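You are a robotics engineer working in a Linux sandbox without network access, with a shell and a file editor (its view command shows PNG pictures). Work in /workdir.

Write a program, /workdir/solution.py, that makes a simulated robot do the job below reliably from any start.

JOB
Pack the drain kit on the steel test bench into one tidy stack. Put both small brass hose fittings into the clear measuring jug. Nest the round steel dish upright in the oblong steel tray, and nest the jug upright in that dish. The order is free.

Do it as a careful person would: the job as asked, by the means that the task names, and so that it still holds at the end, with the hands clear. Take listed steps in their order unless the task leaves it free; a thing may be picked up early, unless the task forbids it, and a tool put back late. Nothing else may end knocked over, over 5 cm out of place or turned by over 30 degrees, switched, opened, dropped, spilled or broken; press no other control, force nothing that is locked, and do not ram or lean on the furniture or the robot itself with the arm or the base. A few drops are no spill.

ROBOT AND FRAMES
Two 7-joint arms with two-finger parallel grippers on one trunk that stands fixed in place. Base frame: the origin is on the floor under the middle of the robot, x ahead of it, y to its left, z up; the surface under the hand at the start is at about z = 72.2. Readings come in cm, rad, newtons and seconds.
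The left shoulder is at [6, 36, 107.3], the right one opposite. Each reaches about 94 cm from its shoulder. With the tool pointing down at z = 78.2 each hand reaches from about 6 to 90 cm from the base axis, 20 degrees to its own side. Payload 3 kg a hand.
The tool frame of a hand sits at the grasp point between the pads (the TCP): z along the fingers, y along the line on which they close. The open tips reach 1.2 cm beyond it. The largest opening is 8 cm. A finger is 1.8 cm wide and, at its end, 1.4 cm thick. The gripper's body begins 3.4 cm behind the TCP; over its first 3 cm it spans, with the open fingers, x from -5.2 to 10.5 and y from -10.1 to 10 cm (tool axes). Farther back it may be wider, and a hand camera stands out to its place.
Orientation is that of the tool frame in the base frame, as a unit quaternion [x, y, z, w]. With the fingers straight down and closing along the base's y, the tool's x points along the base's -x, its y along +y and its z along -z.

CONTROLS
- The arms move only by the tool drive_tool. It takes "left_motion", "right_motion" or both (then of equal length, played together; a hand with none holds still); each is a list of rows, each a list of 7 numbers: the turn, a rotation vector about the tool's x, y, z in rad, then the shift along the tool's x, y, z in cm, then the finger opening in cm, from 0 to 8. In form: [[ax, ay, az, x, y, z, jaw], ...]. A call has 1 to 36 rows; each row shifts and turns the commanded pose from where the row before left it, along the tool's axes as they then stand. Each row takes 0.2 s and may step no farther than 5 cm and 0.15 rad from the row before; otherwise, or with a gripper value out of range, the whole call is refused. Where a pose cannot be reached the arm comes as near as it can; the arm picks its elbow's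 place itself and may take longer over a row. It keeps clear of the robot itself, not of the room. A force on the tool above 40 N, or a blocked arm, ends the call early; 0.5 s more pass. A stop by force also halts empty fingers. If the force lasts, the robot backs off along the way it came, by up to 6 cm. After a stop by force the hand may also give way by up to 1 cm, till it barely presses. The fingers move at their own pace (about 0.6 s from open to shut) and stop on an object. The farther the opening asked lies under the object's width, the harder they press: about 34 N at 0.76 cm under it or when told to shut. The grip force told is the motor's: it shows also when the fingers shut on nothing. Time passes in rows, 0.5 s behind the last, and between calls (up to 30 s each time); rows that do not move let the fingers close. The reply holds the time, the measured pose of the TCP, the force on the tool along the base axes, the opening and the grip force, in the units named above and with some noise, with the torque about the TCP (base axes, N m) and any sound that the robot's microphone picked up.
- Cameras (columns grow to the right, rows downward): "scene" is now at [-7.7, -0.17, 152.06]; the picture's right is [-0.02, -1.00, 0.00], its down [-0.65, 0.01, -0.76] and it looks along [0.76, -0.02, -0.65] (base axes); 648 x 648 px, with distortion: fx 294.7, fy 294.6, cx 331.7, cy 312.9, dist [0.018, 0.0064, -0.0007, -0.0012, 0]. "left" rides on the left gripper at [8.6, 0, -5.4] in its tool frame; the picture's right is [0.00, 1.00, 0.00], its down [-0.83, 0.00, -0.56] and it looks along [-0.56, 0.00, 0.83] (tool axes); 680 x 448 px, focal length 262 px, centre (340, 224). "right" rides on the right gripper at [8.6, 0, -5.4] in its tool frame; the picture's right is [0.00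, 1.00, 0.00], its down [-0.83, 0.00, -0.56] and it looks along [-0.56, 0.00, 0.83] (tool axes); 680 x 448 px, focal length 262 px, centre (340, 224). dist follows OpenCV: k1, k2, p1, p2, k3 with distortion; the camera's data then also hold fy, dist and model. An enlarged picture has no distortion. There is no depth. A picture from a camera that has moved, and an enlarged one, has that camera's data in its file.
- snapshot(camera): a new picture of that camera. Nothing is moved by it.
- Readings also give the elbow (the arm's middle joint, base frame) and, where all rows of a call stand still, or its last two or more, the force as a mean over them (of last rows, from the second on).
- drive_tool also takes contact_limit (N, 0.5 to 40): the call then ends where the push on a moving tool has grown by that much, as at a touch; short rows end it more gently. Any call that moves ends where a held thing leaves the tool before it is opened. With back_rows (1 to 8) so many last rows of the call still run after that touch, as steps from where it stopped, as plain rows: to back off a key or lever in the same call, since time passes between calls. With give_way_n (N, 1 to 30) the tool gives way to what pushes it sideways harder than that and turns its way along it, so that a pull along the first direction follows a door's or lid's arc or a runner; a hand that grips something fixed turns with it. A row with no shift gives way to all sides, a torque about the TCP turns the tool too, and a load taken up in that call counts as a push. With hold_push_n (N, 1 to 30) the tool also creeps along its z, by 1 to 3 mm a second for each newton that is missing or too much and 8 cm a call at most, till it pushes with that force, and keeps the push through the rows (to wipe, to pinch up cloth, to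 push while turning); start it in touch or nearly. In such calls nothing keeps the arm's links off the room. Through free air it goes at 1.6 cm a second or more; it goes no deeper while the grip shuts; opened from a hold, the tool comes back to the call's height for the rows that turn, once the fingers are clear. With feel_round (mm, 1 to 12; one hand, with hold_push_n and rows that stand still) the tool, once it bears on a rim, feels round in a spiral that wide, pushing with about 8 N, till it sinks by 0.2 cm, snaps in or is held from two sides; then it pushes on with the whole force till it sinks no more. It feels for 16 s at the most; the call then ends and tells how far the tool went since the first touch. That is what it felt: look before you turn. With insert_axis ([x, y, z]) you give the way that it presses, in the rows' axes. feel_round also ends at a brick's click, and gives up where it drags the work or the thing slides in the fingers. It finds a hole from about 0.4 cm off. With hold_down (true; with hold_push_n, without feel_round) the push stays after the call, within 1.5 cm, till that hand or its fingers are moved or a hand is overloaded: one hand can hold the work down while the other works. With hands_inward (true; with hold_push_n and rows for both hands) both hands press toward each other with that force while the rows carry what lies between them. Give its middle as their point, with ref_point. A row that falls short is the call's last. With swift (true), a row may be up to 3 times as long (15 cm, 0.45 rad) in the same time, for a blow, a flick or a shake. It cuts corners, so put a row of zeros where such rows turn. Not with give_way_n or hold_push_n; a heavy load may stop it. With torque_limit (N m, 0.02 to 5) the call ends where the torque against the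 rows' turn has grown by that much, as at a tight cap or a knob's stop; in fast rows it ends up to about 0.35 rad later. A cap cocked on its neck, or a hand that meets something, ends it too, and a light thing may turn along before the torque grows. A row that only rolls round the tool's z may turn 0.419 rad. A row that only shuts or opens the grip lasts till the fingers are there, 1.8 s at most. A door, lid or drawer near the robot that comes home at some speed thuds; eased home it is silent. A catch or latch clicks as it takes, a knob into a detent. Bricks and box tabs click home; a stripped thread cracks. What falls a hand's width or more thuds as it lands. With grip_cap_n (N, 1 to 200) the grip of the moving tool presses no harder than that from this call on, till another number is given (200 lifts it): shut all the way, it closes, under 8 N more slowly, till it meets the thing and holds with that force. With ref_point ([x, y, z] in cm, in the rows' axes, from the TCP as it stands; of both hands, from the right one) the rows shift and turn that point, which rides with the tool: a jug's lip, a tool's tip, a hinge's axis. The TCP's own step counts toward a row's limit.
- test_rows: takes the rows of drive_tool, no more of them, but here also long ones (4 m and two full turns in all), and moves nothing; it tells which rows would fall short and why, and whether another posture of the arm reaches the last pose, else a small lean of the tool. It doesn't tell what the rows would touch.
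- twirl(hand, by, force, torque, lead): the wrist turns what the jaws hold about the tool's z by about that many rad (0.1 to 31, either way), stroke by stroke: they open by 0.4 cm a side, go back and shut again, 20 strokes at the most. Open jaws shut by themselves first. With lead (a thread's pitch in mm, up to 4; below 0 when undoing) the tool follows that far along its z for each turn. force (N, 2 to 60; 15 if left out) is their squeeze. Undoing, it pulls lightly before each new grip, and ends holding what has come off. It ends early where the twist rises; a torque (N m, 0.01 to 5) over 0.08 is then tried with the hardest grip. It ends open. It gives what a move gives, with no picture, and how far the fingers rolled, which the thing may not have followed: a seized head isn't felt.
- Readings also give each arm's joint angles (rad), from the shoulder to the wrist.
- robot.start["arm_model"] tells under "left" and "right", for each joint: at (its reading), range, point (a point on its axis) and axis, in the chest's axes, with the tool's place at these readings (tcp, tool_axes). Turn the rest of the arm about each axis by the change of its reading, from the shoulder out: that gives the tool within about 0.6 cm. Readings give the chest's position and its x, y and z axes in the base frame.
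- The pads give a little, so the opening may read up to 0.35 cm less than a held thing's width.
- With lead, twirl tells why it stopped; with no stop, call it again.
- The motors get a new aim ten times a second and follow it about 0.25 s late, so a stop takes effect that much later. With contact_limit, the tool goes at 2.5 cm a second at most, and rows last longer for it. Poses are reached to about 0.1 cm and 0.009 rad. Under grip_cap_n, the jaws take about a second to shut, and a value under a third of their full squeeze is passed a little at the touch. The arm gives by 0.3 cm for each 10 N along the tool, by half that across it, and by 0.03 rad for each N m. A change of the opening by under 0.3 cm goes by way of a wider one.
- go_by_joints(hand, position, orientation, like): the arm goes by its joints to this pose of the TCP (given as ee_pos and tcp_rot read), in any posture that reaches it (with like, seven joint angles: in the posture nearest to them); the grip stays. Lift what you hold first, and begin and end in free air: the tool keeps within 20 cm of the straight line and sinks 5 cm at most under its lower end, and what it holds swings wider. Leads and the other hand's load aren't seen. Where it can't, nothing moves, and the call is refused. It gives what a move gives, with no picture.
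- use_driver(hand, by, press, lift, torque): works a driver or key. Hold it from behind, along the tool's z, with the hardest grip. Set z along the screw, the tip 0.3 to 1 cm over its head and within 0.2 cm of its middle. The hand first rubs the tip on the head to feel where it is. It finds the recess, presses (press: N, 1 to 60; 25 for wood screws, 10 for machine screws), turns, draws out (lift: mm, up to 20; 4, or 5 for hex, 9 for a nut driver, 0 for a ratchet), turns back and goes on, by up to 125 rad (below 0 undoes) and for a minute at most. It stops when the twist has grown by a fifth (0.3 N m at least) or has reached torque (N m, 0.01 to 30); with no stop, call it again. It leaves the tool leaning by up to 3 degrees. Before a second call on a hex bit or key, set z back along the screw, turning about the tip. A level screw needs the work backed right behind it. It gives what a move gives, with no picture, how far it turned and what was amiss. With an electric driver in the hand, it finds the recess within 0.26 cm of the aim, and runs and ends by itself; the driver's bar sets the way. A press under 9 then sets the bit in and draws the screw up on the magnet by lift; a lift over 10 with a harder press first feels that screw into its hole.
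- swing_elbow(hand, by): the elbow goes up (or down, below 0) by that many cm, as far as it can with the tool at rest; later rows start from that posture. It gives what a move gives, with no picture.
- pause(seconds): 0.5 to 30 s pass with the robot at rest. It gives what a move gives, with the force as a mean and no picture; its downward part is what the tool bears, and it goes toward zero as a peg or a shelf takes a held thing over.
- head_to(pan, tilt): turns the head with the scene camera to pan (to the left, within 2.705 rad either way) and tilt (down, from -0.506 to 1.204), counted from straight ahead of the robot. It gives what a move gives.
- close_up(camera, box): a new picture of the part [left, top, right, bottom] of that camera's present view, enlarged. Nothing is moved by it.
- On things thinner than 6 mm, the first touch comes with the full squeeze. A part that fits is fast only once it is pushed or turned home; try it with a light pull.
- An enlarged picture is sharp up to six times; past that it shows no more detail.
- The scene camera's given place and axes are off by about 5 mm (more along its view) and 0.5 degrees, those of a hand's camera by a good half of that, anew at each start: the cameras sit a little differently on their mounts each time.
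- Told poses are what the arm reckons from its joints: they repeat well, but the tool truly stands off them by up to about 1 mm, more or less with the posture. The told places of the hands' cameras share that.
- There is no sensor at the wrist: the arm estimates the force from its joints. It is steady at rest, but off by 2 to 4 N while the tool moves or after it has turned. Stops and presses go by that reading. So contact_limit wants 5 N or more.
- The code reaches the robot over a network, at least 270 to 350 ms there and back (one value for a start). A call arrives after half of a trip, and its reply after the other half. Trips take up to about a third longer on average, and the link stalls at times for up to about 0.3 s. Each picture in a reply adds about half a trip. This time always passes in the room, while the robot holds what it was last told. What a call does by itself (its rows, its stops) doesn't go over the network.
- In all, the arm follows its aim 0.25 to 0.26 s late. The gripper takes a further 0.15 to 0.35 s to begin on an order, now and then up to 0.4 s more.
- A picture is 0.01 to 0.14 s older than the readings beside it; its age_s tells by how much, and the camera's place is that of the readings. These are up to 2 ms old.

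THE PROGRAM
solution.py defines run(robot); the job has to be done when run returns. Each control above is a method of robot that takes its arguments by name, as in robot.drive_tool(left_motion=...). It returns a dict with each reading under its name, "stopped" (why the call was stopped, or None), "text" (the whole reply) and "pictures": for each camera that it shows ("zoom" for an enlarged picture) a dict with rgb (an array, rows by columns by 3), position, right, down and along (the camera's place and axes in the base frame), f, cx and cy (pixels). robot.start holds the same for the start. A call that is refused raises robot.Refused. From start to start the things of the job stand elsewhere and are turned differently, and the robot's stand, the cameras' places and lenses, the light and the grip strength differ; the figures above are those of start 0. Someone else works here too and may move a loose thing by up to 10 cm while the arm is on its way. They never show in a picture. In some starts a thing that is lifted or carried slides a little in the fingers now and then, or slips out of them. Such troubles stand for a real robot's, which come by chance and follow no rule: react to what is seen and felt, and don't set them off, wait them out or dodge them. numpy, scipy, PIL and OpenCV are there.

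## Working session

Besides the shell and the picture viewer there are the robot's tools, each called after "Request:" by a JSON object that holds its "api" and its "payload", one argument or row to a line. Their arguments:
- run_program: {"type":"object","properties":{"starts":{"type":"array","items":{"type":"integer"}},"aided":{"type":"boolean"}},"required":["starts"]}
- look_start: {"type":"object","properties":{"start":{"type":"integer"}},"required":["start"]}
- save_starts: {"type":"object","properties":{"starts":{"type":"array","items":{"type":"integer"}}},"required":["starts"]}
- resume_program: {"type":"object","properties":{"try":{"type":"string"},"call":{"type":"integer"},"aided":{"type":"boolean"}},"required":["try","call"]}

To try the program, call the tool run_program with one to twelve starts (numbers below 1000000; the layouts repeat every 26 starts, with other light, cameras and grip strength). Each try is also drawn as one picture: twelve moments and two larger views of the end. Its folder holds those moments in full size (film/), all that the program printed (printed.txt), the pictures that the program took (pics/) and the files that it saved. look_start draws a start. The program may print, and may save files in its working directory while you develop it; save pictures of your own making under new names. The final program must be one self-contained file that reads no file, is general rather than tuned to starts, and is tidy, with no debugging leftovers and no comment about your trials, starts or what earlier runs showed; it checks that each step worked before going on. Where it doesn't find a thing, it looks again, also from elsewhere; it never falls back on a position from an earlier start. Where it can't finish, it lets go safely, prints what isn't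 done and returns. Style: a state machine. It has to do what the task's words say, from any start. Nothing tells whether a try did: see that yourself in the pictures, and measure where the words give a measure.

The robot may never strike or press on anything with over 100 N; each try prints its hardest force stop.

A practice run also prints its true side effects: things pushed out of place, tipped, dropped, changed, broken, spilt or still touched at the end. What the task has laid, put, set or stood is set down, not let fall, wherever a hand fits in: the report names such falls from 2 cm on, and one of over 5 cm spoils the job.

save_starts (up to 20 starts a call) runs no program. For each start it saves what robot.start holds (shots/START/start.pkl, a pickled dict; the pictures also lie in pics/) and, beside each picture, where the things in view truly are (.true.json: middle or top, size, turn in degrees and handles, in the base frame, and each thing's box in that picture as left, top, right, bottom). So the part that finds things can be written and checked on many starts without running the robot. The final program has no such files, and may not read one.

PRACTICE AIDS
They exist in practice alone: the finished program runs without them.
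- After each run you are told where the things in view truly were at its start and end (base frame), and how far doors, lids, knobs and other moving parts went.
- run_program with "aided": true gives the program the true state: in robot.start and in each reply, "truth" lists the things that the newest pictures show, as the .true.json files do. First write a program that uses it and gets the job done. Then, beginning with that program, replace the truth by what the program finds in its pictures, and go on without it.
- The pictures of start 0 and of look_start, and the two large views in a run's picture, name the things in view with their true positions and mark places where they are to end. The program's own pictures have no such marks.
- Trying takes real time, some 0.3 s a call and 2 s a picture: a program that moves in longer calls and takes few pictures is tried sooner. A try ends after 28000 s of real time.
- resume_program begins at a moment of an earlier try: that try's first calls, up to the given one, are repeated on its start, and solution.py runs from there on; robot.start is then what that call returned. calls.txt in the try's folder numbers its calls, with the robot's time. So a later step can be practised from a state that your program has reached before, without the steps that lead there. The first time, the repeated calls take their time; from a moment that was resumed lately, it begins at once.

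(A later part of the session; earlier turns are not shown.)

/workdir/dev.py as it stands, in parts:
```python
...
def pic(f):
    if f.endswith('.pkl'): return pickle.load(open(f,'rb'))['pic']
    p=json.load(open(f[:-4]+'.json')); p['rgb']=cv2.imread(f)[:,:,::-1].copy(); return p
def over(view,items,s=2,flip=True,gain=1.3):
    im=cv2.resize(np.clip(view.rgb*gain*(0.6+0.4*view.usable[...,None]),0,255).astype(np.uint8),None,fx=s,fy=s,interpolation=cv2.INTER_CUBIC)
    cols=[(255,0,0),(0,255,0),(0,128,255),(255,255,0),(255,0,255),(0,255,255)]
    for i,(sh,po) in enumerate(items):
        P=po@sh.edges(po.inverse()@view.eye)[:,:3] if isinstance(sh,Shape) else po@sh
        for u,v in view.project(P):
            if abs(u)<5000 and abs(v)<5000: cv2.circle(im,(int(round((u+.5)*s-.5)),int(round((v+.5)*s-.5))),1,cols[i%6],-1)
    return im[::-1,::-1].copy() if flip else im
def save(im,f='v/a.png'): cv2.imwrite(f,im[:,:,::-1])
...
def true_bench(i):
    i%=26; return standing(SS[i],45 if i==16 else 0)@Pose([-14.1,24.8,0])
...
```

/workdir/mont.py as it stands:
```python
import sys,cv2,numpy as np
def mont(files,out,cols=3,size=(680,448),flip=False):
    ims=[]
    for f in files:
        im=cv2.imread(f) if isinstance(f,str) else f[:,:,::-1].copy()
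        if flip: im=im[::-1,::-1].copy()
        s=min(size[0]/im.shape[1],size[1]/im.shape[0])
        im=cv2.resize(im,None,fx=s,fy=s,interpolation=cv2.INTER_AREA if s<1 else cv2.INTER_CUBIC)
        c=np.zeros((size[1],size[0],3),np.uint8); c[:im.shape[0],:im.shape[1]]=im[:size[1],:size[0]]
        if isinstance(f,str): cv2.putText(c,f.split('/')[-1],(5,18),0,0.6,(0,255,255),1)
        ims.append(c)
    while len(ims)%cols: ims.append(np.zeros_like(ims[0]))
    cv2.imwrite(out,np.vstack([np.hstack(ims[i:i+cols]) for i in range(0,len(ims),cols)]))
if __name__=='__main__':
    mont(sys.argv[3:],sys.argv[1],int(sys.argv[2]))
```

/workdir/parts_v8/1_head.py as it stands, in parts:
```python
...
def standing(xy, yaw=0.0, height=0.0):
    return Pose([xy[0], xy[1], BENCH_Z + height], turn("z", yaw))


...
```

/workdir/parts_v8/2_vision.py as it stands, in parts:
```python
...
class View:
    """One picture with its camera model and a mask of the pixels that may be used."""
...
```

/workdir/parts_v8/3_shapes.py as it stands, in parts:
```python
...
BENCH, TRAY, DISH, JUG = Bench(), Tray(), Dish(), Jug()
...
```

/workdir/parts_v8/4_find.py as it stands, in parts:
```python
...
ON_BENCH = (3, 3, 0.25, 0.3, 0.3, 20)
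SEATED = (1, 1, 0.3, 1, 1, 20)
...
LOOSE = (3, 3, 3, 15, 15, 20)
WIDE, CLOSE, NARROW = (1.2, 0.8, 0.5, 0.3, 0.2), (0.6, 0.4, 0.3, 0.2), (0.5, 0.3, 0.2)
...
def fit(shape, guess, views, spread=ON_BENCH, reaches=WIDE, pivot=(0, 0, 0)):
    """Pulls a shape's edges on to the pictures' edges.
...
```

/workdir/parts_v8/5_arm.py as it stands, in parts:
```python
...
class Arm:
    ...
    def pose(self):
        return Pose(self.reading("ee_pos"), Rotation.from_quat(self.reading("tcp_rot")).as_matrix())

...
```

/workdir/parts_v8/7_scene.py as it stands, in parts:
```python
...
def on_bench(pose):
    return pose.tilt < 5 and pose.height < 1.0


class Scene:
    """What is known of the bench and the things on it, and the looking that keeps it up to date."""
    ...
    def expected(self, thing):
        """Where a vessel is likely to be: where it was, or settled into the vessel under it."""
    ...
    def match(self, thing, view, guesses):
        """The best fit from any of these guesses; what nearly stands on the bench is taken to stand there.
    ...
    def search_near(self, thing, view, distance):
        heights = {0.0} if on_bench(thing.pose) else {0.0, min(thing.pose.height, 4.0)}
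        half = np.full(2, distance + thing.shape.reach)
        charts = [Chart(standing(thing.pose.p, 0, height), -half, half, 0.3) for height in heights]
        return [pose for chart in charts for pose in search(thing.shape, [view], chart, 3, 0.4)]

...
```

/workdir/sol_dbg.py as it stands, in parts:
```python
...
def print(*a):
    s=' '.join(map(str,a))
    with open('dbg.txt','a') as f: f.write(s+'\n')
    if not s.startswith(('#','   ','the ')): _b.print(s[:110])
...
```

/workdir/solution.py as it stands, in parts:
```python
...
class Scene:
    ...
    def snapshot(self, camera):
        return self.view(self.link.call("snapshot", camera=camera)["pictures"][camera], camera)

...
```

Request:
{"api": "run_program", "payload": {
  "starts": [116,117,118,119,120,121,122,123,124,125,126,127]
}}

```text
start 116: the program ran to its end; ended at 234 s after 108 calls; force stops 0; side effects: none; picture: runs/051_start116/film.png
truly, at the start (base frame, cm): brass hose nipple middle [60.3, -19.5, 73.9], turned -150.0 degrees; jug top [59.3, -2.9, 72.6], turned -105.0 degrees; brass hose union middle [72.8, 13.3, 73.7], turned 175.0 degrees; steel parts dish middle [76.8, 39.5, 74.3], turned 74.0 degrees; drip tray top [85.2, 16.6, 72.6], turned 170.0 degrees; measuring jug middle [58.9, -4.3, 79.4], turned -105.0 degrees; parts dish top [76.8, 39.5, 73.6], turned 74.0 degrees; black spray gun middle [80.3, -8.7, 73.8], turned -80.0 degrees; drive isolator middle [103.6, -1.1, 120.9], turned to 0.0 degrees (shut 0.0, open 90.0); motor shaft middle [62.8, -49.4, 83.5], turned to 0.0 degrees (shut 0.0, open 360.0)
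truly, at the end (base frame, cm): brass hose nipple middle [83.5, 15.0, 78.1], turned 152.0 degrees; jug top [85.1, 16.3, 76.3], turned -153.0 degrees; brass hose union middle [86.1, 17.8, 77.8], turned -90.0 degrees; steel parts dish middle [85.2, 16.5, 76.6], turned -2.0 degrees; drip tray top [85.2, 16.6, 72.6], turned 170.0 degrees; measuring jug middle [83.8, 15.7, 83.2], turned -153.0 degrees; parts dish top [85.2, 16.4, 75.9], turned -2.0 degrees
truly, parts that move: drive isolator turns from 0 (shut) to 90 (open) degrees: 0 at the start, 0 to 0 on the way, 0 at the end; motor shaft turns from 0 (shut) to 360 (open) degrees: 0 at the start, 0 to 0 on the way, 0 at the end
the right hand takes the fitting to the jug
the left hand takes the fitting to the jug
the left hand takes the dish to the tray
the left hand takes the jug to the dish
The drain kit is packed.

start 117: the program ran to its end; ended at 387 s after 160 calls; force stops 0; side effects: none; picture: runs/051_start117/film.png
truly, at the start (base frame, cm): brass hose nipple middle [60.1, -34.0, 73.9], turned -142.0 degrees; jug top [60.7, -11.3, 72.6], turned 98.0 degrees; brass hose union middle [61.2, 22.4, 73.7], turned -180.0 degrees; steel parts dish middle [85.7, 40.0, 74.3], turned 103.0 degrees; drip tray top [61.7, 33.9, 72.6], turned 98.0 degrees; measuring jug middle [60.5, -9.9, 79.4], turned 98.0 degrees; parts dish top [85.7, 40.0, 73.6], turned 103.0 degrees; steel drip tray middle [61.7, 33.9, 73.9], turned 98.0 degrees
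truly, at the end (base frame, cm): brass hose nipple middle [60.5, 35.1, 78.1], turned 11.0 degrees; jug top [61.7, 33.8, 76.3], turned 163.0 degrees; brass hose union middle [63.7, 32.0, 78.0], turned 126.0 degrees; steel parts dish middle [61.5, 33.9, 76.6], turned -53.0 degrees; drip tray top [61.7, 33.9, 72.6], turned 98.0 degrees; measuring jug middle [60.3, 34.3, 83.2], turned 163.0 degrees; parts dish top [61.5, 33.9, 75.9], turned -53.0 degrees
truly, parts that move: motor shaft turns from 0 (shut) to 360 (open) degrees: 0 at the start, 0 to 0 on the way, 0 at the end; drive isolator turns from 0 (shut) to 90 (open) degrees: 0 at the start, 0 to 0 on the way, 0 at the end
the left hand takes the fitting to the jug
carry: the left arm stopped: stopped in row 10 (left hand): the held thing left the tool; the commanded pose is now the measured one
the left hand takes the fitting to the jug
the right hand takes the fitting to the jug
lift: the right arm stopped: stopped in row 8 (right hand): the held thing left the tool; the commanded pose is now the measured one
the right hand takes the fitting to the jug
the left hand takes the dish to the tray
the left hand takes the jug to the dish
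The drain kit is packed.

start 118: the program ran to its end; ended at 312 s after 139 calls; force stops 0; side effects: none; picture: runs/051_start118/film.png
truly, at the start (base frame, cm): brass hose nipple middle [79.5, -19.3, 73.9], turned 83.0 degrees; jug top [63.3, -11.0, 72.6], turned -63.0 degrees; brass hose union middle [69.7, 25.0, 73.7], turned 42.0 degrees; steel parts dish middle [66.9, 39.4, 74.3], turned 10.0 degrees; drip tray top [87.5, 24.6, 72.6], turned -71.0 degrees; measuring jug middle [64.0, -12.3, 79.4], turned -63.0 degrees; parts dish top [66.9, 39.4, 73.6], turned 10.0 degrees
truly, at the end (base frame, cm): brass hose nipple middle [87.2, 26.5, 78.1], turned 59.0 degrees; jug top [87.8, 24.6, 76.3], turned -64.0 degrees; brass hose union middle [88.5, 22.8, 77.8], turned 58.0 degrees; steel parts dish middle [87.6, 24.6, 76.6], turned -112.0 degrees; drip tray top [87.5, 24.5, 72.6], turned -71.0 degrees; measuring jug middle [88.5, 23.2, 83.2], turned -64.0 degrees; parts dish top [87.6, 24.6, 75.9], turned -112.0 degrees
truly, parts that move: motor shaft turns from 0 (shut) to 360 (open) degrees: 0 at the start, 0 to 0 on the way, 0 at the end; drive isolator turns from 0 (shut) to 90 (open) degrees: 0 at the start, 0 to 0 on the way, 0 at the end
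the left hand takes the fitting to the jug
the right hand takes the fitting to the jug
the right hand takes the fitting to the jug
the left hand takes the dish to the tray
the left hand takes the jug to the dish
The drain kit is packed.

start 119: the program ran to its end; ended at 246 s after 108 calls; force stops 0; side effects: none; picture: runs/051_start119/film.png
truly, at the start (base frame, cm): brass hose nipple middle [62.0, -32.4, 73.9], turned 116.0 degrees; jug top [67.0, -2.9, 72.6], turned -90.0 degrees; brass hose union middle [70.0, 12.4, 73.7], turned -25.0 degrees; steel parts dish middle [89.6, 33.8, 74.3], turned 177.0 degrees; drip tray top [85.2, 17.1, 72.6], turned -88.0 degrees; measuring jug middle [67.0, -4.4, 79.4], turned -90.0 degrees; parts dish top [89.6, 33.8, 73.6], turned 177.0 degrees
truly, at the end (base frame, cm): brass hose nipple middle [85.9, 18.4, 78.1], turned 74.0 degrees; jug top [85.4, 17.2, 76.3], turned -72.0 degrees; brass hose union middle [84.5, 14.6, 78.0], turned 158.0 degrees; steel parts dish middle [85.2, 17.1, 76.6], turned 178.0 degrees; drip tray top [85.2, 17.1, 72.6], turned -88.0 degrees; measuring jug middle [85.9, 15.8, 83.2], turned -72.0 degrees; parts dish top [85.2, 17.1, 75.9], turned 178.0 degrees
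truly, parts that move: motor shaft turns from 0 (shut) to 360 (open) degrees: 0 at the start, 0 to 0 on the way, 0 at the end; drive isolator turns from 0 (shut) to 90 (open) degrees: 0 at the start, 0 to 0 on the way, 0 at the end
the right hand takes the fitting to the jug
the left hand takes the fitting to the jug
the left hand takes the dish to the tray
the left hand takes the jug to the dish
The drain kit is packed.

start 120: the program ran to its end; ended at 409 s after 178 calls; force stops 0; side effects: none; picture: runs/051_start120/film.png
truly, at the start (base frame, cm): brass hose nipple middle [75.2, 7.9, 73.9], turned -75.0 degrees; jug top [46.4, 36.5, 72.6], turned -45.0 degrees; brass hose union middle [33.0, 48.3, 73.7], turned -112.0 degrees; steel parts dish middle [25.1, 75.2, 74.3], turned -77.0 degrees; drip tray top [41.4, 62.8, 72.6], turned 151.0 degrees; measuring jug middle [47.4, 35.5, 79.4], turned -45.0 degrees; parts dish top [25.1, 75.2, 73.6], turned -77.0 degrees; steel drip tray middle [41.4, 62.8, 73.9], turned 151.0 degrees; motor shaft middle [79.3, 9.5, 83.5], turned to 0.0 degrees (shut 0.0, open 360.0)
truly, at the end (base frame, cm): brass hose nipple middle [39.3, 64.9, 77.8], turned -50.0 degrees; jug top [41.2, 62.7, 76.3], turned -78.0 degrees; brass hose union middle [43.1, 61.3, 77.8], turned -16.0 degrees; steel parts dish middle [41.4, 62.9, 76.6], turned -157.0 degrees; drip tray top [41.4, 62.8, 72.6], turned 151.0 degrees; measuring jug middle [41.5, 61.2, 83.2], turned -78.0 degrees; parts dish top [41.4, 62.9, 75.9], turned -157.0 degrees; steel drip tray middle [41.4, 62.8, 73.9], turned 151.0 degrees
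truly, parts that move: motor shaft turns from 0 (shut) to 360 (open) degrees: 0 at the start, 0 to 0 on the way, 0 at the end
the left hand takes the fitting to the jug
the left hand takes the fitting to the jug
carry: the left arm stopped: stopped in row 11 (left hand): the held thing left the tool; the commanded pose is now the measured one
the right hand takes the fitting to the jug
the left hand takes the fitting to the jug
the left hand takes the dish to the tray
the left hand takes the jug to the dish
The drain kit is packed.

start 121: the program ran to its end; ended at 334 s after 163 calls; force stops 0; side effects: none; picture: runs/051_start121/film.png
truly, at the start (base frame, cm): brass hose nipple middle [49.8, -38.2, 73.9], turned 106.0 degrees; jug top [53.0, -3.7, 72.6], turned -50.0 degrees; brass hose union middle [53.3, 20.8, 73.7], turned 85.0 degrees; steel parts dish middle [54.5, 39.2, 74.3], turned 15.0 degrees; drip tray top [81.4, 26.3, 72.6], turned 112.0 degrees; measuring jug middle [53.9, -4.8, 79.4], turned -50.0 degrees; parts dish top [54.5, 39.2, 73.6], turned 15.0 degrees; black spray gun middle [75.3, -1.8, 73.8], turned -80.0 degrees
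truly, at the end (base frame, cm): brass hose nipple middle [83.0, 27.2, 77.9], turned -170.0 degrees; jug top [81.4, 26.4, 76.3], turned -30.0 degrees; brass hose union middle [80.4, 23.7, 77.8], turned 99.0 degrees; steel parts dish middle [81.4, 26.4, 76.6], turned -24.0 degrees; drip tray top [81.4, 26.3, 72.6], turned 112.0 degrees; measuring jug middle [82.6, 25.6, 83.2], turned -30.0 degrees; parts dish top [81.4, 26.4, 75.9], turned -24.0 degrees
truly, parts that move: motor shaft turns from 0 (shut) to 360 (open) degrees: 0 at the start, 0 to 0 on the way, 0 at the end; drive isolator turns from 0 (shut) to 90 (open) degrees: 0 at the start, 0 to 0 on the way, 0 at the end
the right hand takes the fitting to the jug
the right hand takes the fitting to the jug
the left hand takes the dish to the tray
the left hand takes the jug to the dish
carry: the left arm stopped: stopped in row 7 (left hand): the held thing left the tool; the commanded pose is now the measured one
the left hand takes the dish to the tray
the left hand takes the jug to the dish
The drain kit is packed.

start 122: the program ran to its end; ended at 224 s after 102 calls; force stops 0; side effects: none; picture: runs/051_start122/film.png
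truly, at the start (base frame, cm): brass hose nipple middle [59.5, -37.4, 73.9], turned -137.0 degrees; jug top [62.0, -8.5, 72.6], turned -90.0 degrees; brass hose union middle [61.1, 6.9, 73.7], turned 85.0 degrees; steel parts dish middle [64.2, 20.8, 74.3], turned -178.0 degrees; drip tray top [85.7, 25.6, 72.6], turned -64.0 degrees; measuring jug middle [62.0, -10.0, 79.4], turned -90.0 degrees; parts dish top [64.2, 20.8, 73.6], turned -178.0 degrees
truly, at the end (base frame, cm): brass hose nipple middle [88.8, 24.7, 78.0], turned -15.0 degrees; jug top [85.9, 25.6, 76.3], turned -61.0 degrees; brass hose union middle [86.7, 27.1, 78.0], turned 34.0 degrees; steel parts dish middle [85.8, 25.6, 76.6], turned 83.0 degrees; drip tray top [85.7, 25.6, 72.6], turned -64.0 degrees; measuring jug middle [86.6, 24.3, 83.1], turned -61.0 degrees; parts dish top [85.8, 25.6, 75.9], turned 83.0 degrees
truly, parts that move: motor shaft turns from 0 (shut) to 360 (open) degrees: 0 at the start, 0 to 0 on the way, 0 at the end
the right hand takes the fitting to the jug
the left hand takes the fitting to the jug
the left hand takes the dish to the tray
the left hand takes the jug to the dish
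The drain kit is packed.

start 123: the program ran to its end; ended at 273 s after 123 calls; force stops 0; side effects: none; picture: runs/051_start123/film.png
truly, at the start (base frame, cm): brass hose nipple middle [55.0, -48.3, 73.9], turned -117.0 degrees; jug top [61.5, -7.1, 72.6], turned -173.0 degrees; brass hose union middle [62.4, 11.7, 73.7], turned 3.0 degrees; steel parts dish middle [58.9, 32.5, 74.3], turned 107.0 degrees; drip tray top [84.4, 20.0, 72.6], turned 42.0 degrees; measuring jug middle [60.0, -7.3, 79.4], turned -173.0 degrees; parts dish top [58.9, 32.5, 73.6], turned 107.0 degrees; black spray gun middle [80.3, -11.8, 73.8], turned -80.0 degrees
truly, at the end (base frame, cm): brass hose nipple middle [83.1, 22.5, 77.8], turned 136.0 degrees; jug top [84.4, 19.8, 76.3], turned 23.0 degrees; brass hose union middle [85.3, 18.1, 77.8], turned -116.0 degrees; steel parts dish middle [84.5, 20.0, 76.6], turned -42.0 degrees; drip tray top [84.4, 20.0, 72.6], turned 42.0 degrees; measuring jug middle [85.6, 20.4, 83.2], turned 23.0 degrees; parts dish top [84.5, 20.0, 75.9], turned -42.0 degrees
truly, parts that move: motor shaft turns from 0 (shut) to 360 (open) degrees: 0 at the start, 0 to 0 on the way, 0 at the end
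the left hand takes the fitting to the jug
the right hand takes the fitting to the jug
the left hand takes the dish to the tray
the left hand takes the jug to the dish
The drain kit is packed.

start 124: the program ran to its end; ended at 235 s after 101 calls; force stops 0; side effects: none; picture: runs/051_start124/film.png
truly, at the start (base frame, cm): brass hose nipple middle [74.1, -26.7, 73.9], turned -35.0 degrees; jug top [63.3, -13.5, 72.6], turned 18.0 degrees; brass hose union middle [67.0, 14.0, 73.7], turned 64.0 degrees; steel parts dish middle [86.3, 31.6, 74.3], turned 19.0 degrees; drip tray top [85.0, 12.5, 72.6], turned 81.0 degrees; measuring jug middle [64.7, -13.1, 79.4], turned 18.0 degrees; parts dish top [86.3, 31.6, 73.6], turned 19.0 degrees
truly, at the end (base frame, cm): brass hose nipple middle [85.0, 10.4, 78.1], turned -33.0 degrees; jug top [85.2, 12.3, 76.3], turned 38.0 degrees; brass hose union middle [83.7, 14.1, 77.8], turned 7.0 degrees; steel parts dish middle [85.0, 12.5, 76.6], turned 8.0 degrees; drip tray top [85.0, 12.5, 72.6], turned 81.0 degrees; measuring jug middle [86.1, 13.2, 83.2], turned 38.0 degrees; parts dish top [85.1, 12.5, 75.9], turned 8.0 degrees
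truly, parts that move: motor shaft turns from 0 (shut) to 360 (open) degrees: 0 at the start, 0 to 0 on the way, 0 at the end
the left hand takes the fitting to the jug
the right hand takes the fitting to the jug
the left hand takes the dish to the tray
the left hand takes the jug to the dish
The drain kit is packed.

start 125: the program ran to its end; ended at 260 s after 118 calls; force stops 0; side effects: none; picture: runs/051_start125/film.png
truly, at the start (base frame, cm): brass hose nipple middle [52.8, -26.3, 73.9], turned 55.0 degrees; jug top [56.1, -4.7, 72.6], turned 88.0 degrees; brass hose union middle [50.9, 22.3, 73.7], turned 44.0 degrees; steel parts dish middle [55.3, 35.7, 74.3], turned -108.0 degrees; drip tray top [81.7, 27.0, 72.6], turned -76.0 degrees; measuring jug middle [56.1, -3.2, 79.4], turned 88.0 degrees; parts dish top [55.3, 35.7, 73.6], turned -108.0 degrees
truly, at the end (base frame, cm): brass hose nipple middle [79.7, 24.8, 78.1], turned 40.0 degrees; jug top [81.5, 26.9, 76.3], turned 15.0 degrees; brass hose union middle [83.4, 26.8, 77.8], turned -123.0 degrees; steel parts dish middle [81.7, 27.1, 76.6], turned 146.0 degrees; drip tray top [81.7, 27.0, 72.6], turned -76.0 degrees; measuring jug middle [82.9, 27.2, 83.2], turned 15.0 degrees; parts dish top [81.7, 27.1, 75.9], turned 146.0 degrees
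truly, parts that move: motor shaft turns from 0 (shut) to 360 (open) degrees: 0 at the start, 0 to 0 on the way, 0 at the end; drive isolator turns from 0 (shut) to 90 (open) degrees: 0 at the start, 0 to 0 on the way, 0 at the end
the right hand takes the fitting to the jug
the right hand takes the fitting to the jug
the left hand takes the dish to the tray
the left hand takes the jug to the dish
The drain kit is packed.

start 126: the program ran to its end; ended at 245 s after 107 calls; force stops 0; side effects: none; picture: runs/051_start126/film.png
truly, at the start (base frame, cm): brass hose nipple middle [69.1, -29.1, 73.9], turned -67.0 degrees; jug top [64.3, -1.8, 72.6], turned 96.0 degrees; brass hose union middle [62.5, 26.5, 73.7], turned 178.0 degrees; steel parts dish middle [82.0, 37.9, 74.3], turned -46.0 degrees; drip tray top [80.0, 19.7, 72.6], turned -90.0 degrees; measuring jug middle [64.1, -0.4, 79.4], turned 96.0 degrees; parts dish top [82.0, 37.9, 73.6], turned -46.0 degrees; black spray gun middle [85.3, -3.9, 73.8], turned -80.0 degrees
truly, at the end (base frame, cm): brass hose nipple middle [79.7, 21.3, 78.3], turned 114.0 degrees; jug top [80.1, 19.5, 76.3], turned 108.0 degrees; brass hose union middle [80.9, 17.9, 77.8], turned 119.0 degrees; steel parts dish middle [80.0, 19.6, 76.6], turned -50.0 degrees; drip tray top [80.0, 19.6, 72.6], turned -90.0 degrees; measuring jug middle [79.5, 20.9, 83.2], turned 108.0 degrees; parts dish top [80.0, 19.6, 75.9], turned -50.0 degrees
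truly, parts that move: motor shaft turns from 0 (shut) to 360 (open) degrees: 0 at the start, 0 to 0 on the way, 0 at the end
the left hand takes the fitting to the jug
the right hand takes the fitting to the jug
the left hand takes the dish to the tray
the left hand takes the jug to the dish
The drain kit is packed.

start 127: the program ran to its end; ended at 444 s after 207 calls; force stops 0; side effects: none; picture: runs/051_start127/film.png
truly, at the start (base frame, cm): brass hose nipple middle [45.2, -49.4, 73.9], turned -143.0 degrees; jug top [46.4, -15.3, 72.6], turned 106.0 degrees; brass hose union middle [47.9, 7.1, 73.7], turned 108.0 degrees; steel parts dish middle [54.3, 38.2, 74.3], turned 49.0 degrees; drip tray top [71.4, 14.7, 72.6], turned -123.0 degrees; measuring jug middle [46.0, -13.9, 79.4], turned 106.0 degrees; parts dish top [54.3, 38.2, 73.6], turned 49.0 degrees; drive isolator middle [88.6, -1.1, 120.9], turned to 0.0 degrees (shut 0.0, open 90.0)
truly, at the end (base frame, cm): brass hose nipple middle [70.9, 16.3, 78.1], turned -173.0 degrees; jug top [71.9, 14.7, 76.3], turned -120.0 degrees; brass hose union middle [70.9, 12.2, 77.8], turned -130.0 degrees; steel parts dish middle [71.4, 14.7, 76.6], turned -130.0 degrees; drip tray top [71.4, 14.7, 72.6], turned -123.0 degrees; measuring jug middle [71.1, 13.4, 83.2], turned -120.0 degrees; parts dish top [71.5, 14.7, 75.9], turned -130.0 degrees; motor shaft middle [47.8, -49.4, 83.5], turned to 0.0 degrees (shut 0.0, open 360.0)
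truly, parts that move: drive isolator turns from 0 (shut) to 90 (open) degrees: 0 at the start, 0 to 0 on the way, 0 at the end; motor shaft turns from 0 (shut) to 360 (open) degrees: 0 at the start, 0 to 0 on the way, 0 at the end
the left hand takes the fitting to the jug
the right hand takes the fitting to the jug
the right hand takes the fitting to the jug
lift: the fitting is not in the fingers
recover: the right arm stopped: stopped in row 1 (right hand): the held thing left the tool; the commanded pose is now the measured one
the right hand takes the fitting to the jug
the right hand takes the fitting to the jug
the left hand takes the dish to the tray
the left hand takes the jug to the dish
The drain kit is packed.
```

View /workdir/runs/051_start121/film.png

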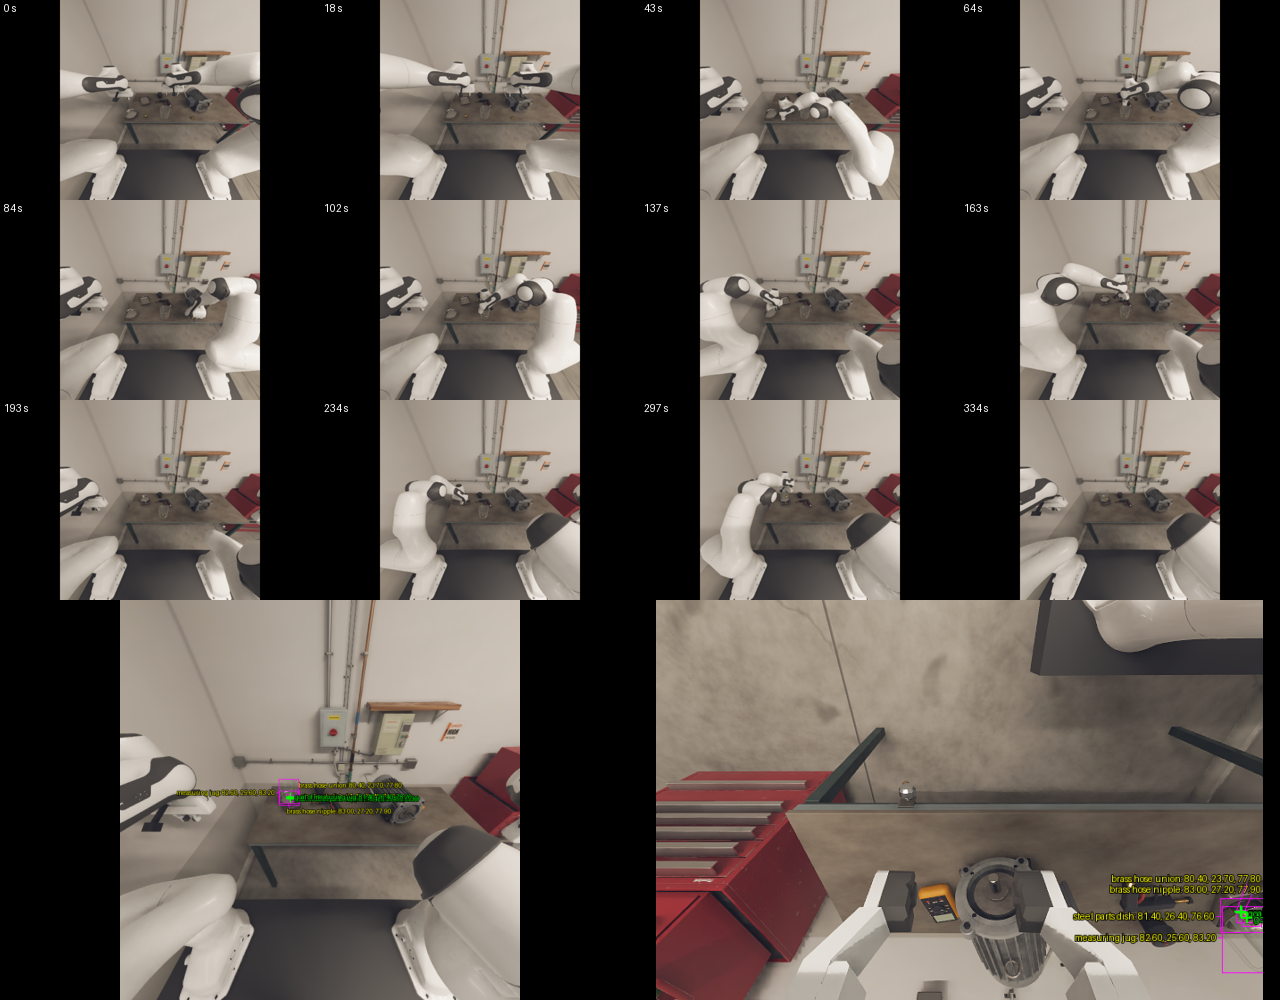

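```bash
cd /workdir && ls runs/051_start121/pics | grep png | tr '\n' ' '; ls runs/051_start121/film; sed -n '85,135p' runs/051_start121/calls.txt | tr '\n' ';'
```

```text
000_left.png 000_right.png 000_scene.png 007_left.png 008_right.png 009_zoom.png 010_zoom.png 011_zoom.png 019_right.png 020_zoom.png 023_right.png 024_zoom.png 032_zoom.png 037_right.png 043_right.png 044_zoom.png 047_right.png 048_zoom.png 057_zoom.png 062_right.png 073_zoom.png 076_zoom.png 081_zoom.png 086_zoom.png 087_zoom.png 089_left.png 095_zoom.png 099_zoom.png 100_left.png 103_zoom.png 107_zoom.png 120_left.png 121_right.png 122_zoom.png 124_zoom.png 125_zoom.png 131_zoom.png 134_zoom.png 138_zoom.png 142_zoom.png 143_zoom.png 144_left.png 145_zoom.png 148_zoom.png 149_zoom.png 151_left.png 157_zoom.png 160_zoom.png 161_left.png 166_zoom.png 170_zoom.png 174_zoom.png 175_zoom.png 191_zoom.png 192_zoom.png 00_0s.png
01_18s.png
02_43s.png
03_64s.png
04_84s.png
05_102s.png
06_137s.png
07_163s.png
08_193s.png
09_234s.png
10_297s.png
11_334s.png
85 183.4 s drive_tool;86 184.4 s drive_tool;87 185.8 s drive_tool;88 187.2 s drive_tool;89 187.7 s test_rows;90 192.7 s drive_tool;91 193.8 s swing_elbow;92 196.4 s go_by_joints;93 199.9 s go_by_joints;94 200.2 s snapshot;95 200.7 s snapshot;96 204.8 s close_up;97 208.3 s close_up;98 210.8 s close_up;99 218.9 s go_by_joints;100 219.2 s test_rows;101 224.9 s drive_tool;102 226.3 s drive_tool;103 226.6 s close_up;104 233.9 s drive_tool;105 234.2 s close_up;106 239.1 s drive_tool;107 240.5 s drive_tool;108 242.3 s drive_tool;109 242.7 s close_up;110 244.2 s test_rows;111 248.2 s drive_tool;112 248.5 s close_up;113 249.7 s close_up;114 250.4 s snapshot;115 251.0 s close_up;116 251.8 s test_rows;117 253.7 s drive_tool;118 254.0 s close_up;119 255.3 s close_up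;120 257.0 s drive_tool;121 257.3 s snapshot;122 260.0 s drive_tool;123 261.0 s drive_tool;124 262.4 s drive_tool;125 265.2 s drive_tool;126 265.6 s close_up;127 268.5 s test_rows;128 271.4 s drive_tool;129 271.7 s close_up;130 272.2 s snapshot;131 274.0 s test_rows;132 276.2 s drive_tool;133 281.0 s drive_tool;134 281.3 s close_up;135 285.6 s drive_tool;
```

```bash
cd /workdir && python - <<'E'
from PIL import Image
fs=['095_zoom','107_zoom','120_left','122_zoom','124_zoom','125_zoom','131_zoom','134_zoom','138_zoom','142_zoom','143_zoom','144_left']
W=Image.new('RGB',(1600,1050))
for i,f in enumerate(fs):
    im=Image.open(f'runs/051_start121/pics/{f}.png').convert('RGB'); im.thumbnail((400,350)); W.paste(im,((i%4)*400,(i//4)*350))
W.save('v/a.png')
E
```

```text
(no output)
```

View /workdir/v/a.png

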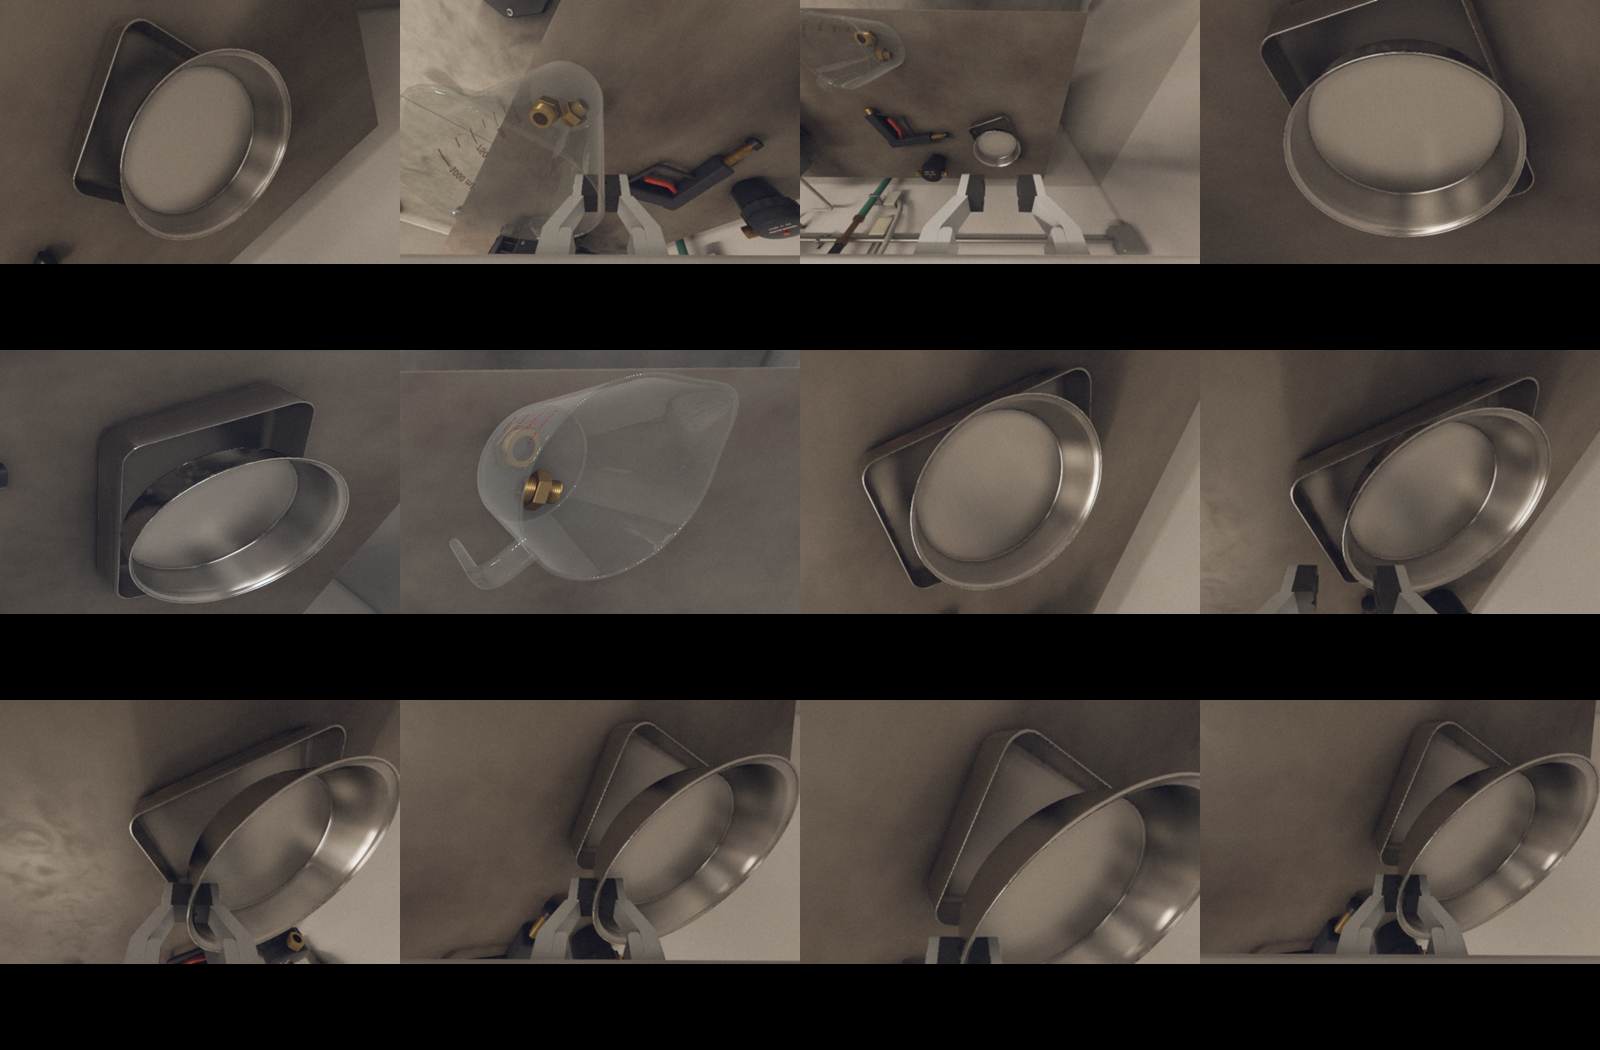

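```bash
cd /workdir && cat > probe.py <<'E'
def run(robot):
    for c in('left','right'):
        r=robot.snapshot(camera=c)
        for t in r['truth']:
            if 'dish' in t['name'] or 'tray' in t['name']: print({k:v for k,v in t.items() if k in('name','centre','top','yaw','tilt')})
E
cp probe.py solution.py; sed -n '66,86p' runs/051_start121/calls.txt | tr '\n' ';'
```

```text
66 146.1 s close_up;67 147.8 s drive_tool;68 148.1 s snapshot;69 150.4 s drive_tool;70 151.4 s drive_tool;71 153.1 s drive_tool;72 155.9 s drive_tool;73 156.2 s close_up;74 159.5 s test_rows;75 162.6 s drive_tool;76 162.9 s close_up;77 163.5 s snapshot;78 171.3 s drive_tool;79 171.6 s close_up;80 175.9 s drive_tool;81 177.5 s drive_tool;82 179.4 s drive_tool;83 179.7 s close_up;84 181.2 s test_rows;85 183.4 s drive_tool;86 184.4 s drive_tool;
```

Request:
{"api": "resume_program", "payload": {
  "try": "051_start121",
  "call": 98,
  "aided": true
}}

```text
start 121: the program ran to its end; ended at 212 s after 2 calls; force stops 0; side effects: none; picture: runs/052_start121/film.png
truly, at the start (base frame, cm): brass hose nipple middle [49.8, -38.2, 73.9], turned 106.0 degrees; jug top [53.0, -3.7, 72.6], turned -50.0 degrees; brass hose union middle [53.3, 20.8, 73.7], turned 85.0 degrees; steel parts dish middle [54.5, 39.2, 74.3], turned 15.0 degrees; drip tray top [81.4, 26.3, 72.6], turned 112.0 degrees; measuring jug middle [53.9, -4.8, 79.4], turned -50.0 degrees; parts dish top [54.5, 39.2, 73.6], turned 15.0 degrees; black spray gun middle [75.3, -1.8, 73.8], turned -80.0 degrees
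truly, at the end (base frame, cm): brass hose nipple middle [55.0, -1.4, 74.1], turned 174.0 degrees; jug top [53.3, -1.8, 72.6], turned -46.0 degrees; brass hose union middle [51.6, -4.1, 74.1], turned 83.0 degrees; steel parts dish middle [81.5, 26.4, 76.6], turned -71.0 degrees; drip tray top [81.4, 26.3, 72.6], turned 112.0 degrees; measuring jug middle [54.3, -2.9, 79.4], turned -46.0 degrees; parts dish top [81.5, 26.4, 75.9], turned -71.0 degrees; black spray gun middle [75.3, -1.8, 73.8], turned -80.0 degrees; drive isolator middle [98.6, -6.1, 120.9], turned to 0.0 degrees (shut 0.0, open 90.0); steel drip tray middle [81.4, 26.3, 73.9], turned 112.0 degrees; motor shaft middle [57.8, -54.4, 83.5], turned to 0.0 degrees (shut 0.0, open 360.0)
truly, parts that move: motor shaft turns from 0 (shut) to 360 (open) degrees: 0 at the start, 0 to 0 on the way, 0 at the end; drive isolator turns from 0 (shut) to 90 (open) degrees: 0 at the start, 0 to 0 on the way, 0 at the end
{'name': 'steel parts dish', 'centre': [81.5, 26.4, 76.6], 'yaw': -71.0, 'tilt': 0}
{'name': 'drip tray', 'top': [81.4, 26.3, 72.6], 'yaw': 112.0}
{'name': 'parts dish', 'top': [81.5, 26.4, 75.9], 'yaw': -71.0}
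{'name': 'steel drip tray', 'centre': [81.4, 26.3, 73.9], 'yaw': 112.0, 'tilt': 0}
{'name': 'steel parts dish', 'centre': [81.5, 26.4, 76.6], 'yaw': -71.0, 'tilt': 0}
{'name': 'drip tray', 'top': [81.4, 26.3, 72.6], 'yaw': 112.0}
{'name': 'parts dish', 'top': [81.5, 26.4, 75.9], 'yaw': -71.0}
{'name': 'steel drip tray', 'centre': [81.4, 26.3, 73.9], 'yaw': 112.0, 'tilt': 0}
```

```bash
cd /workdir && cp final_051.py solution.py
```

```text
(no output)
```

```bash
cd /workdir && cat > t82.py <<'E'
from dev import *
sc=Scene(None,[]); sc.bench=true_bench(121); sc.tray.pose=standing((81.4,26.3),112); ims=[]
for n in('095','122','131','134'):
    v=View(pic(f'runs/051_start121/pics/{n}_zoom.png')); sc.dish.pose=standing((81.5,26.4),0,2.3)
    G=sc.expected(sc.dish)+sc.search_near(sc.dish,v,3); print(n,v.eye)
    for g in G:
        o=''
        for sp in (ON_BENCH if on_bench(g) else SEATED,LOOSE):
            for re in(WIDE,NARROW):
                m=fit(DISH,g,[v],sp,re); o+=f' | {m.score:.2f} {m.pose.p-sc.dish.pose.p} t{m.pose.tilt:.0f}'
        print('  ',o)
    m=sc.match(sc.dish,v,G); ims.append(over(v,[(DISH,m.pose),(DISH,sc.dish.pose)],s=1,flip=False))
save(np.vstack([np.hstack(ims[:2]),np.hstack(ims[2:])]))
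E
python t82.py
```

```text
095 [66.63 22.55 96.04]
    | 0.86 [ 0.01  0.12 -0.13] t0 | 0.86 [ 0.01  0.12 -0.13] t0 | 0.86 [ 0.01  0.12 -0.14] t0 | 0.86 [ 0.01  0.12 -0.14] t0
    | 0.19 [ 0.5   0.22 -0.93] t12 | 0.26 [-0.3   2.11 -1.06] t15 | 0.23 [ 1.34  1.6  -2.35] t8 | 0.24 [ 0.45  2.01 -2.11] t14
    | 0.16 [ 0.53 -1.04 -0.98] t13 | 0.20 [ 0.98 -1.6  -1.03] t15 | 0.21 [ 2.3  -0.07 -3.17] t8 | 0.21 [ 0.89 -1.72 -0.84] t16
    | 0.87 [ 0.01  0.12 -0.13] t0 | 0.87 [ 0.01  0.12 -0.13] t0 | 0.87 [ 0.01  0.12 -0.14] t0 | 0.87 [ 0.01  0.12 -0.14] t0
    | 0.32 [ 0.39  0.42 -0.66] t3 | 0.30 [-0.33  0.03 -0.15] t6 | 0.87 [ 0.01  0.12 -0.14] t0 | 0.87 [ 0.01  0.12 -0.14] t0
    | 0.27 [-0.33  0.17 -0.19] t4 | 0.69 [-0.08  0.09 -0.05] t1 | 0.87 [ 0.01  0.12 -0.13] t0 | 0.87 [ 0.01  0.12 -0.13] t0
    | 0.35 [ 0.55  0.3  -1.3 ] t0 | 0.22 [ 1.09 -0.15 -1.97] t0 | 0.86 [ 0.01  0.12 -0.14] t0 | 0.23 [ 2.05  0.14 -2.73] t7
    | 0.17 [-1.49 -1.47 -2.17] t0 | 0.16 [-1.52 -1.46 -2.15] t0 | 0.23 [-2.49 -1.74 -1.17] t15 | 0.21 [-1.93 -1.61 -1.62] t3
    | 0.10 [-10.41  10.66  -2.27] t0 | 0.10 [-10.41  10.66  -2.27] t0 | 0.12 [-10.61  10.39  -1.08] t4 | 0.10 [-10.6   10.02  -1.96] t4
    | 0.86 [ 0.01  0.12 -0.13] t0 | 0.86 [ 0.01  0.12 -0.13] t0 | 0.86 [ 0.01  0.12 -0.14] t0 | 0.86 [ 0.01  0.12 -0.14] t0
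    | 0.10 [-11.26   9.8   -0.06] t0 | 0.10 [-11.26   9.8   -0.06] t0 | 0.09 [-11.09   9.84   0.61] t8 | 0.09 [-11.12   9.79   0.6 ] t8
    | 0.05 [  9.62 -10.15  -0.02] t0 | 0.06 [  9.51 -10.36  -0.03] t0 | 0.09 [ 9.49 -9.94 -1.07] t7 | 0.11 [ 9.18 -9.73 -1.04] t9
122 [ 48.87  27.19 115.61]
    | 0.90 [-0.2  -0.01 -0.27] t0 | 0.90 [-0.2  -0.01 -0.27] t0 | 0.90 [-0.18 -0.01 -0.29] t0 | 0.90 [-0.18 -0.01 -0.29] t0
    | 0.24 [-0.2   0.42 -0.77] t13 | 0.24 [-0.24  1.94 -1.32] t15 | 0.90 [-0.18 -0.01 -0.28] t0 | 0.25 [ 2.32  1.31 -4.07] t10
    | 0.24 [ 0.15 -0.24 -1.03] t14 | 0.21 [ 0.89 -1.74 -0.91] t14 | 0.90 [-0.18 -0.01 -0.29] t0 | 0.21 [ 0.71 -1.71 -0.77] t13
    | 0.90 [-0.2  -0.01 -0.26] t0 | 0.90 [-0.2  -0.01 -0.26] t0 | 0.90 [-0.18 -0.01 -0.28] t0 | 0.90 [-0.18 -0.01 -0.28] t0
    | 0.80 [-0.07 -0.01 -0.39] t1 | 0.80 [-0.07 -0.01 -0.39] t1 | 0.90 [-0.18 -0.01 -0.28] t0 | 0.90 [-0.18 -0.01 -0.28] t0
    | 0.72 [-0.38 -0.02 -0.1 ] t1 | 0.43 [-0.03  0.02 -0.24] t4 | 0.90 [-0.19 -0.01 -0.28] t0 | 0.90 [-0.19 -0.01 -0.28] t0
    | 0.40 [ 0.91  0.19 -1.69] t0 | 0.40 [ 0.91  0.19 -1.69] t0 | 0.91 [-0.18 -0.01 -0.29] t0 | 0.91 [-0.18 -0.01 -0.29] t0
    | 0.18 [-2.15 -0.98 -2.22] t0 | 0.19 [-2.   -1.14 -2.27] t0 | 0.19 [ 0.3  -1.43 -2.97] t14 | 0.17 [-0.84 -1.31 -2.91] t5
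    | 0.22 [-2.35 -0.45 -2.27] t0 | 0.19 [-3.72 -0.28 -2.28] t0 | 0.23 [-2.67 -0.41 -3.06] t7 | 0.23 [-3.98 -0.27 -1.91] t2
    | 0.90 [-0.2  -0.01 -0.26] t0 | 0.90 [-0.2  -0.01 -0.26] t0 | 0.90 [-0.18 -0.01 -0.29] t0 | 0.90 [-0.18 -0.01 -0.29] t0
    | 0.18 [-3.22 -1.64  0.01] t0 | 0.15 [-3.94 -1.46  0.11] t0 | 0.18 [-3.47 -1.64  0.21] t9 | 0.16 [-4.63 -1.4   0.71] t4
    | 0.09 [-10.82  10.58  -0.02] t0 | 0.10 [-10.93  10.01  -0.03] t0 | 0.09 [-10.69   9.68  -0.96] t14 | 0.09 [-10.11   9.87  -1.  ] t15
131 [69.92 34.78 96.56]
    | 0.86 [-0.01 -0.05 -0.16] t0 | 0.86 [-0.01 -0.05 -0.16] t0 | 0.86 [-0.01 -0.05 -0.17] t0 | 0.86 [-0.01 -0.05 -0.17] t0
    | 0.17 [-0.53  1.1  -1.34] t14 | 0.15 [-0.62  1.21 -1.44] t15 | 0.21 [-0.04  1.19 -2.15] t15 | 0.22 [-0.03  1.18 -2.15] t15
    | 0.26 [ 0.38 -0.25 -1.09] t13 | 0.18 [ 0.53 -1.65 -0.99] t14 | 0.85 [-0.01 -0.05 -0.17] t0 | 0.18 [ 1.01 -1.7  -1.86] t10
    | 0.85 [-0.01 -0.05 -0.16] t0 | 0.85 [-0.01 -0.05 -0.16] t0 | 0.85 [-0.01 -0.05 -0.17] t0 | 0.85 [-0.01 -0.05 -0.17] t0
    | 0.54 [ 0.05 -0.04 -0.24] t1 | 0.71 [ 0.03 -0.06 -0.2 ] t1 | 0.85 [-0.01 -0.05 -0.17] t0 | 0.85 [-0.01 -0.05 -0.17] t0
    | 0.64 [-0.05 -0.04 -0.13] t1 | 0.63 [-0.05 -0.04 -0.13] t1 | 0.85 [-0.01 -0.05 -0.17] t0 | 0.85 [-0.01 -0.05 -0.17] t0
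    | 0.33 [ 0.35 -0.35 -1.31] t0 | 0.24 [ 0.34 -0.94 -1.74] t0 | 0.86 [-0.01 -0.05 -0.17] t0 | 0.32 [-0.01 -0.15 -0.86] t2
    | 0.06 [-10.81 -10.65  -2.28] t0 | 0.09 [-10.68 -10.53  -2.31] t0 | 0.13 [-10.07  -9.73  -0.2 ] t9 | 0.10 [-10.6  -11.22  -2.88] t4
    | 0.08 [-8.54 11.24 -2.33] t0 | 0.08 [-9.78 10.06 -2.31] t0 | 0.09 [-8.65  9.91 -4.6 ] t6 | 0.09 [-9.66 10.16 -1.91] t7
    | 0.86 [-0.01 -0.05 -0.16] t0 | 0.86 [-0.01 -0.05 -0.16] t0 | 0.86 [-0.01 -0.05 -0.17] t0 | 0.86 [-0.01 -0.05 -0.17] t0
    | 0.08 [ -9.52 -10.78   0.1 ] t0 | 0.07 [ -9.69 -10.64   0.04] t0 | 0.13 [-10.07  -8.84   0.65] t13 | 0.09 [ -9.56 -10.21  -0.09] t4
    | 0.10 [10.61 10.36  0.04] t0 | 0.07 [10.32  9.92 -0.06] t0 | 0.10 [10.06 10.4   1.17] t2 | 0.11 [10.8   9.96 -0.64] t4
134 [71.96 34.84 87.39]
    | 0.75 [-0.   -0.09 -0.19] t0 | 0.75 [-0.   -0.09 -0.19] t0 | 0.75 [-0.   -0.09 -0.19] t0 | 0.75 [-0.   -0.09 -0.19] t0
    | 0.22 [-0.26  0.62 -0.9 ] t13 | 0.24 [-0.57  1.62 -1.19] t15 | 0.20 [-0.19  1.   -1.24] t17 | 0.22 [-0.79  1.7  -1.02] t16
    | 0.23 [ 0.82 -2.18 -0.67] t14 | 0.21 [ 0.93 -2.16 -0.81] t14 | 0.75 [-0.   -0.09 -0.19] t0 | 0.23 [ 0.85 -2.05 -0.7 ] t12
    | 0.75 [-0.   -0.09 -0.18] t0 | 0.75 [-0.   -0.09 -0.18] t0 | 0.75 [-0.   -0.09 -0.19] t0 | 0.75 [-0.   -0.09 -0.19] t0
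    | 0.23 [ 0.17 -0.23 -0.1 ] t5 | 0.27 [-0.68  0.13 -0.12] t5 | 0.75 [-0.   -0.09 -0.19] t0 | 0.75 [-0.   -0.09 -0.19] t0
    | 0.30 [-0.35 -0.08  0.18] t4 | 0.54 [-0.  -0.1 -0.2] t1 | 0.75 [-0.   -0.09 -0.19] t0 | 0.75 [-0.   -0.09 -0.19] t0
    | 0.21 [ 1.91 -0.29 -2.08] t0 | 0.22 [ 1.69 -0.27 -2.  ] t0 | 0.21 [ 1.88 -0.16 -1.86] t7 | 0.31 [ 2.   -0.41 -2.51] t8
    | 0.16 [-2.48  1.42 -2.21] t0 | 0.22 [-1.81  0.82 -2.71] t0 | 0.21 [-1.92  0.44 -3.37] t13 | 0.24 [-1.77  0.92 -2.65] t2
    | 0.15 [-8.43 -9.97 -2.15] t0 | 0.15 [-8.43 -9.97 -2.15] t0 | 0.21 [-8.55 -9.3  -1.81] t7 | 0.20 [-8.47 -9.65 -1.86] t3
    | 0.75 [-0.   -0.09 -0.19] t0 | 0.75 [-0.   -0.09 -0.19] t0 | 0.75 [-0.   -0.09 -0.19] t0 | 0.75 [-0.   -0.09 -0.19] t0
    | 0.15 [-9.8  -7.45  0.01] t1 | 0.14 [-9.82 -7.42  0.04] t1 | 0.17 [-9.85 -8.1   0.17] t6 | 0.17 [-9.7  -7.63 -0.17] t2
    | 0.24 [ 1.48 -5.98 -0.16] t2 | 0.25 [ 1.16 -4.89 -0.23] t0 | 0.22 [ 0.02 -4.94  1.21] t8 | 0.24 [ 1.26 -5.24 -0.41] t2
```

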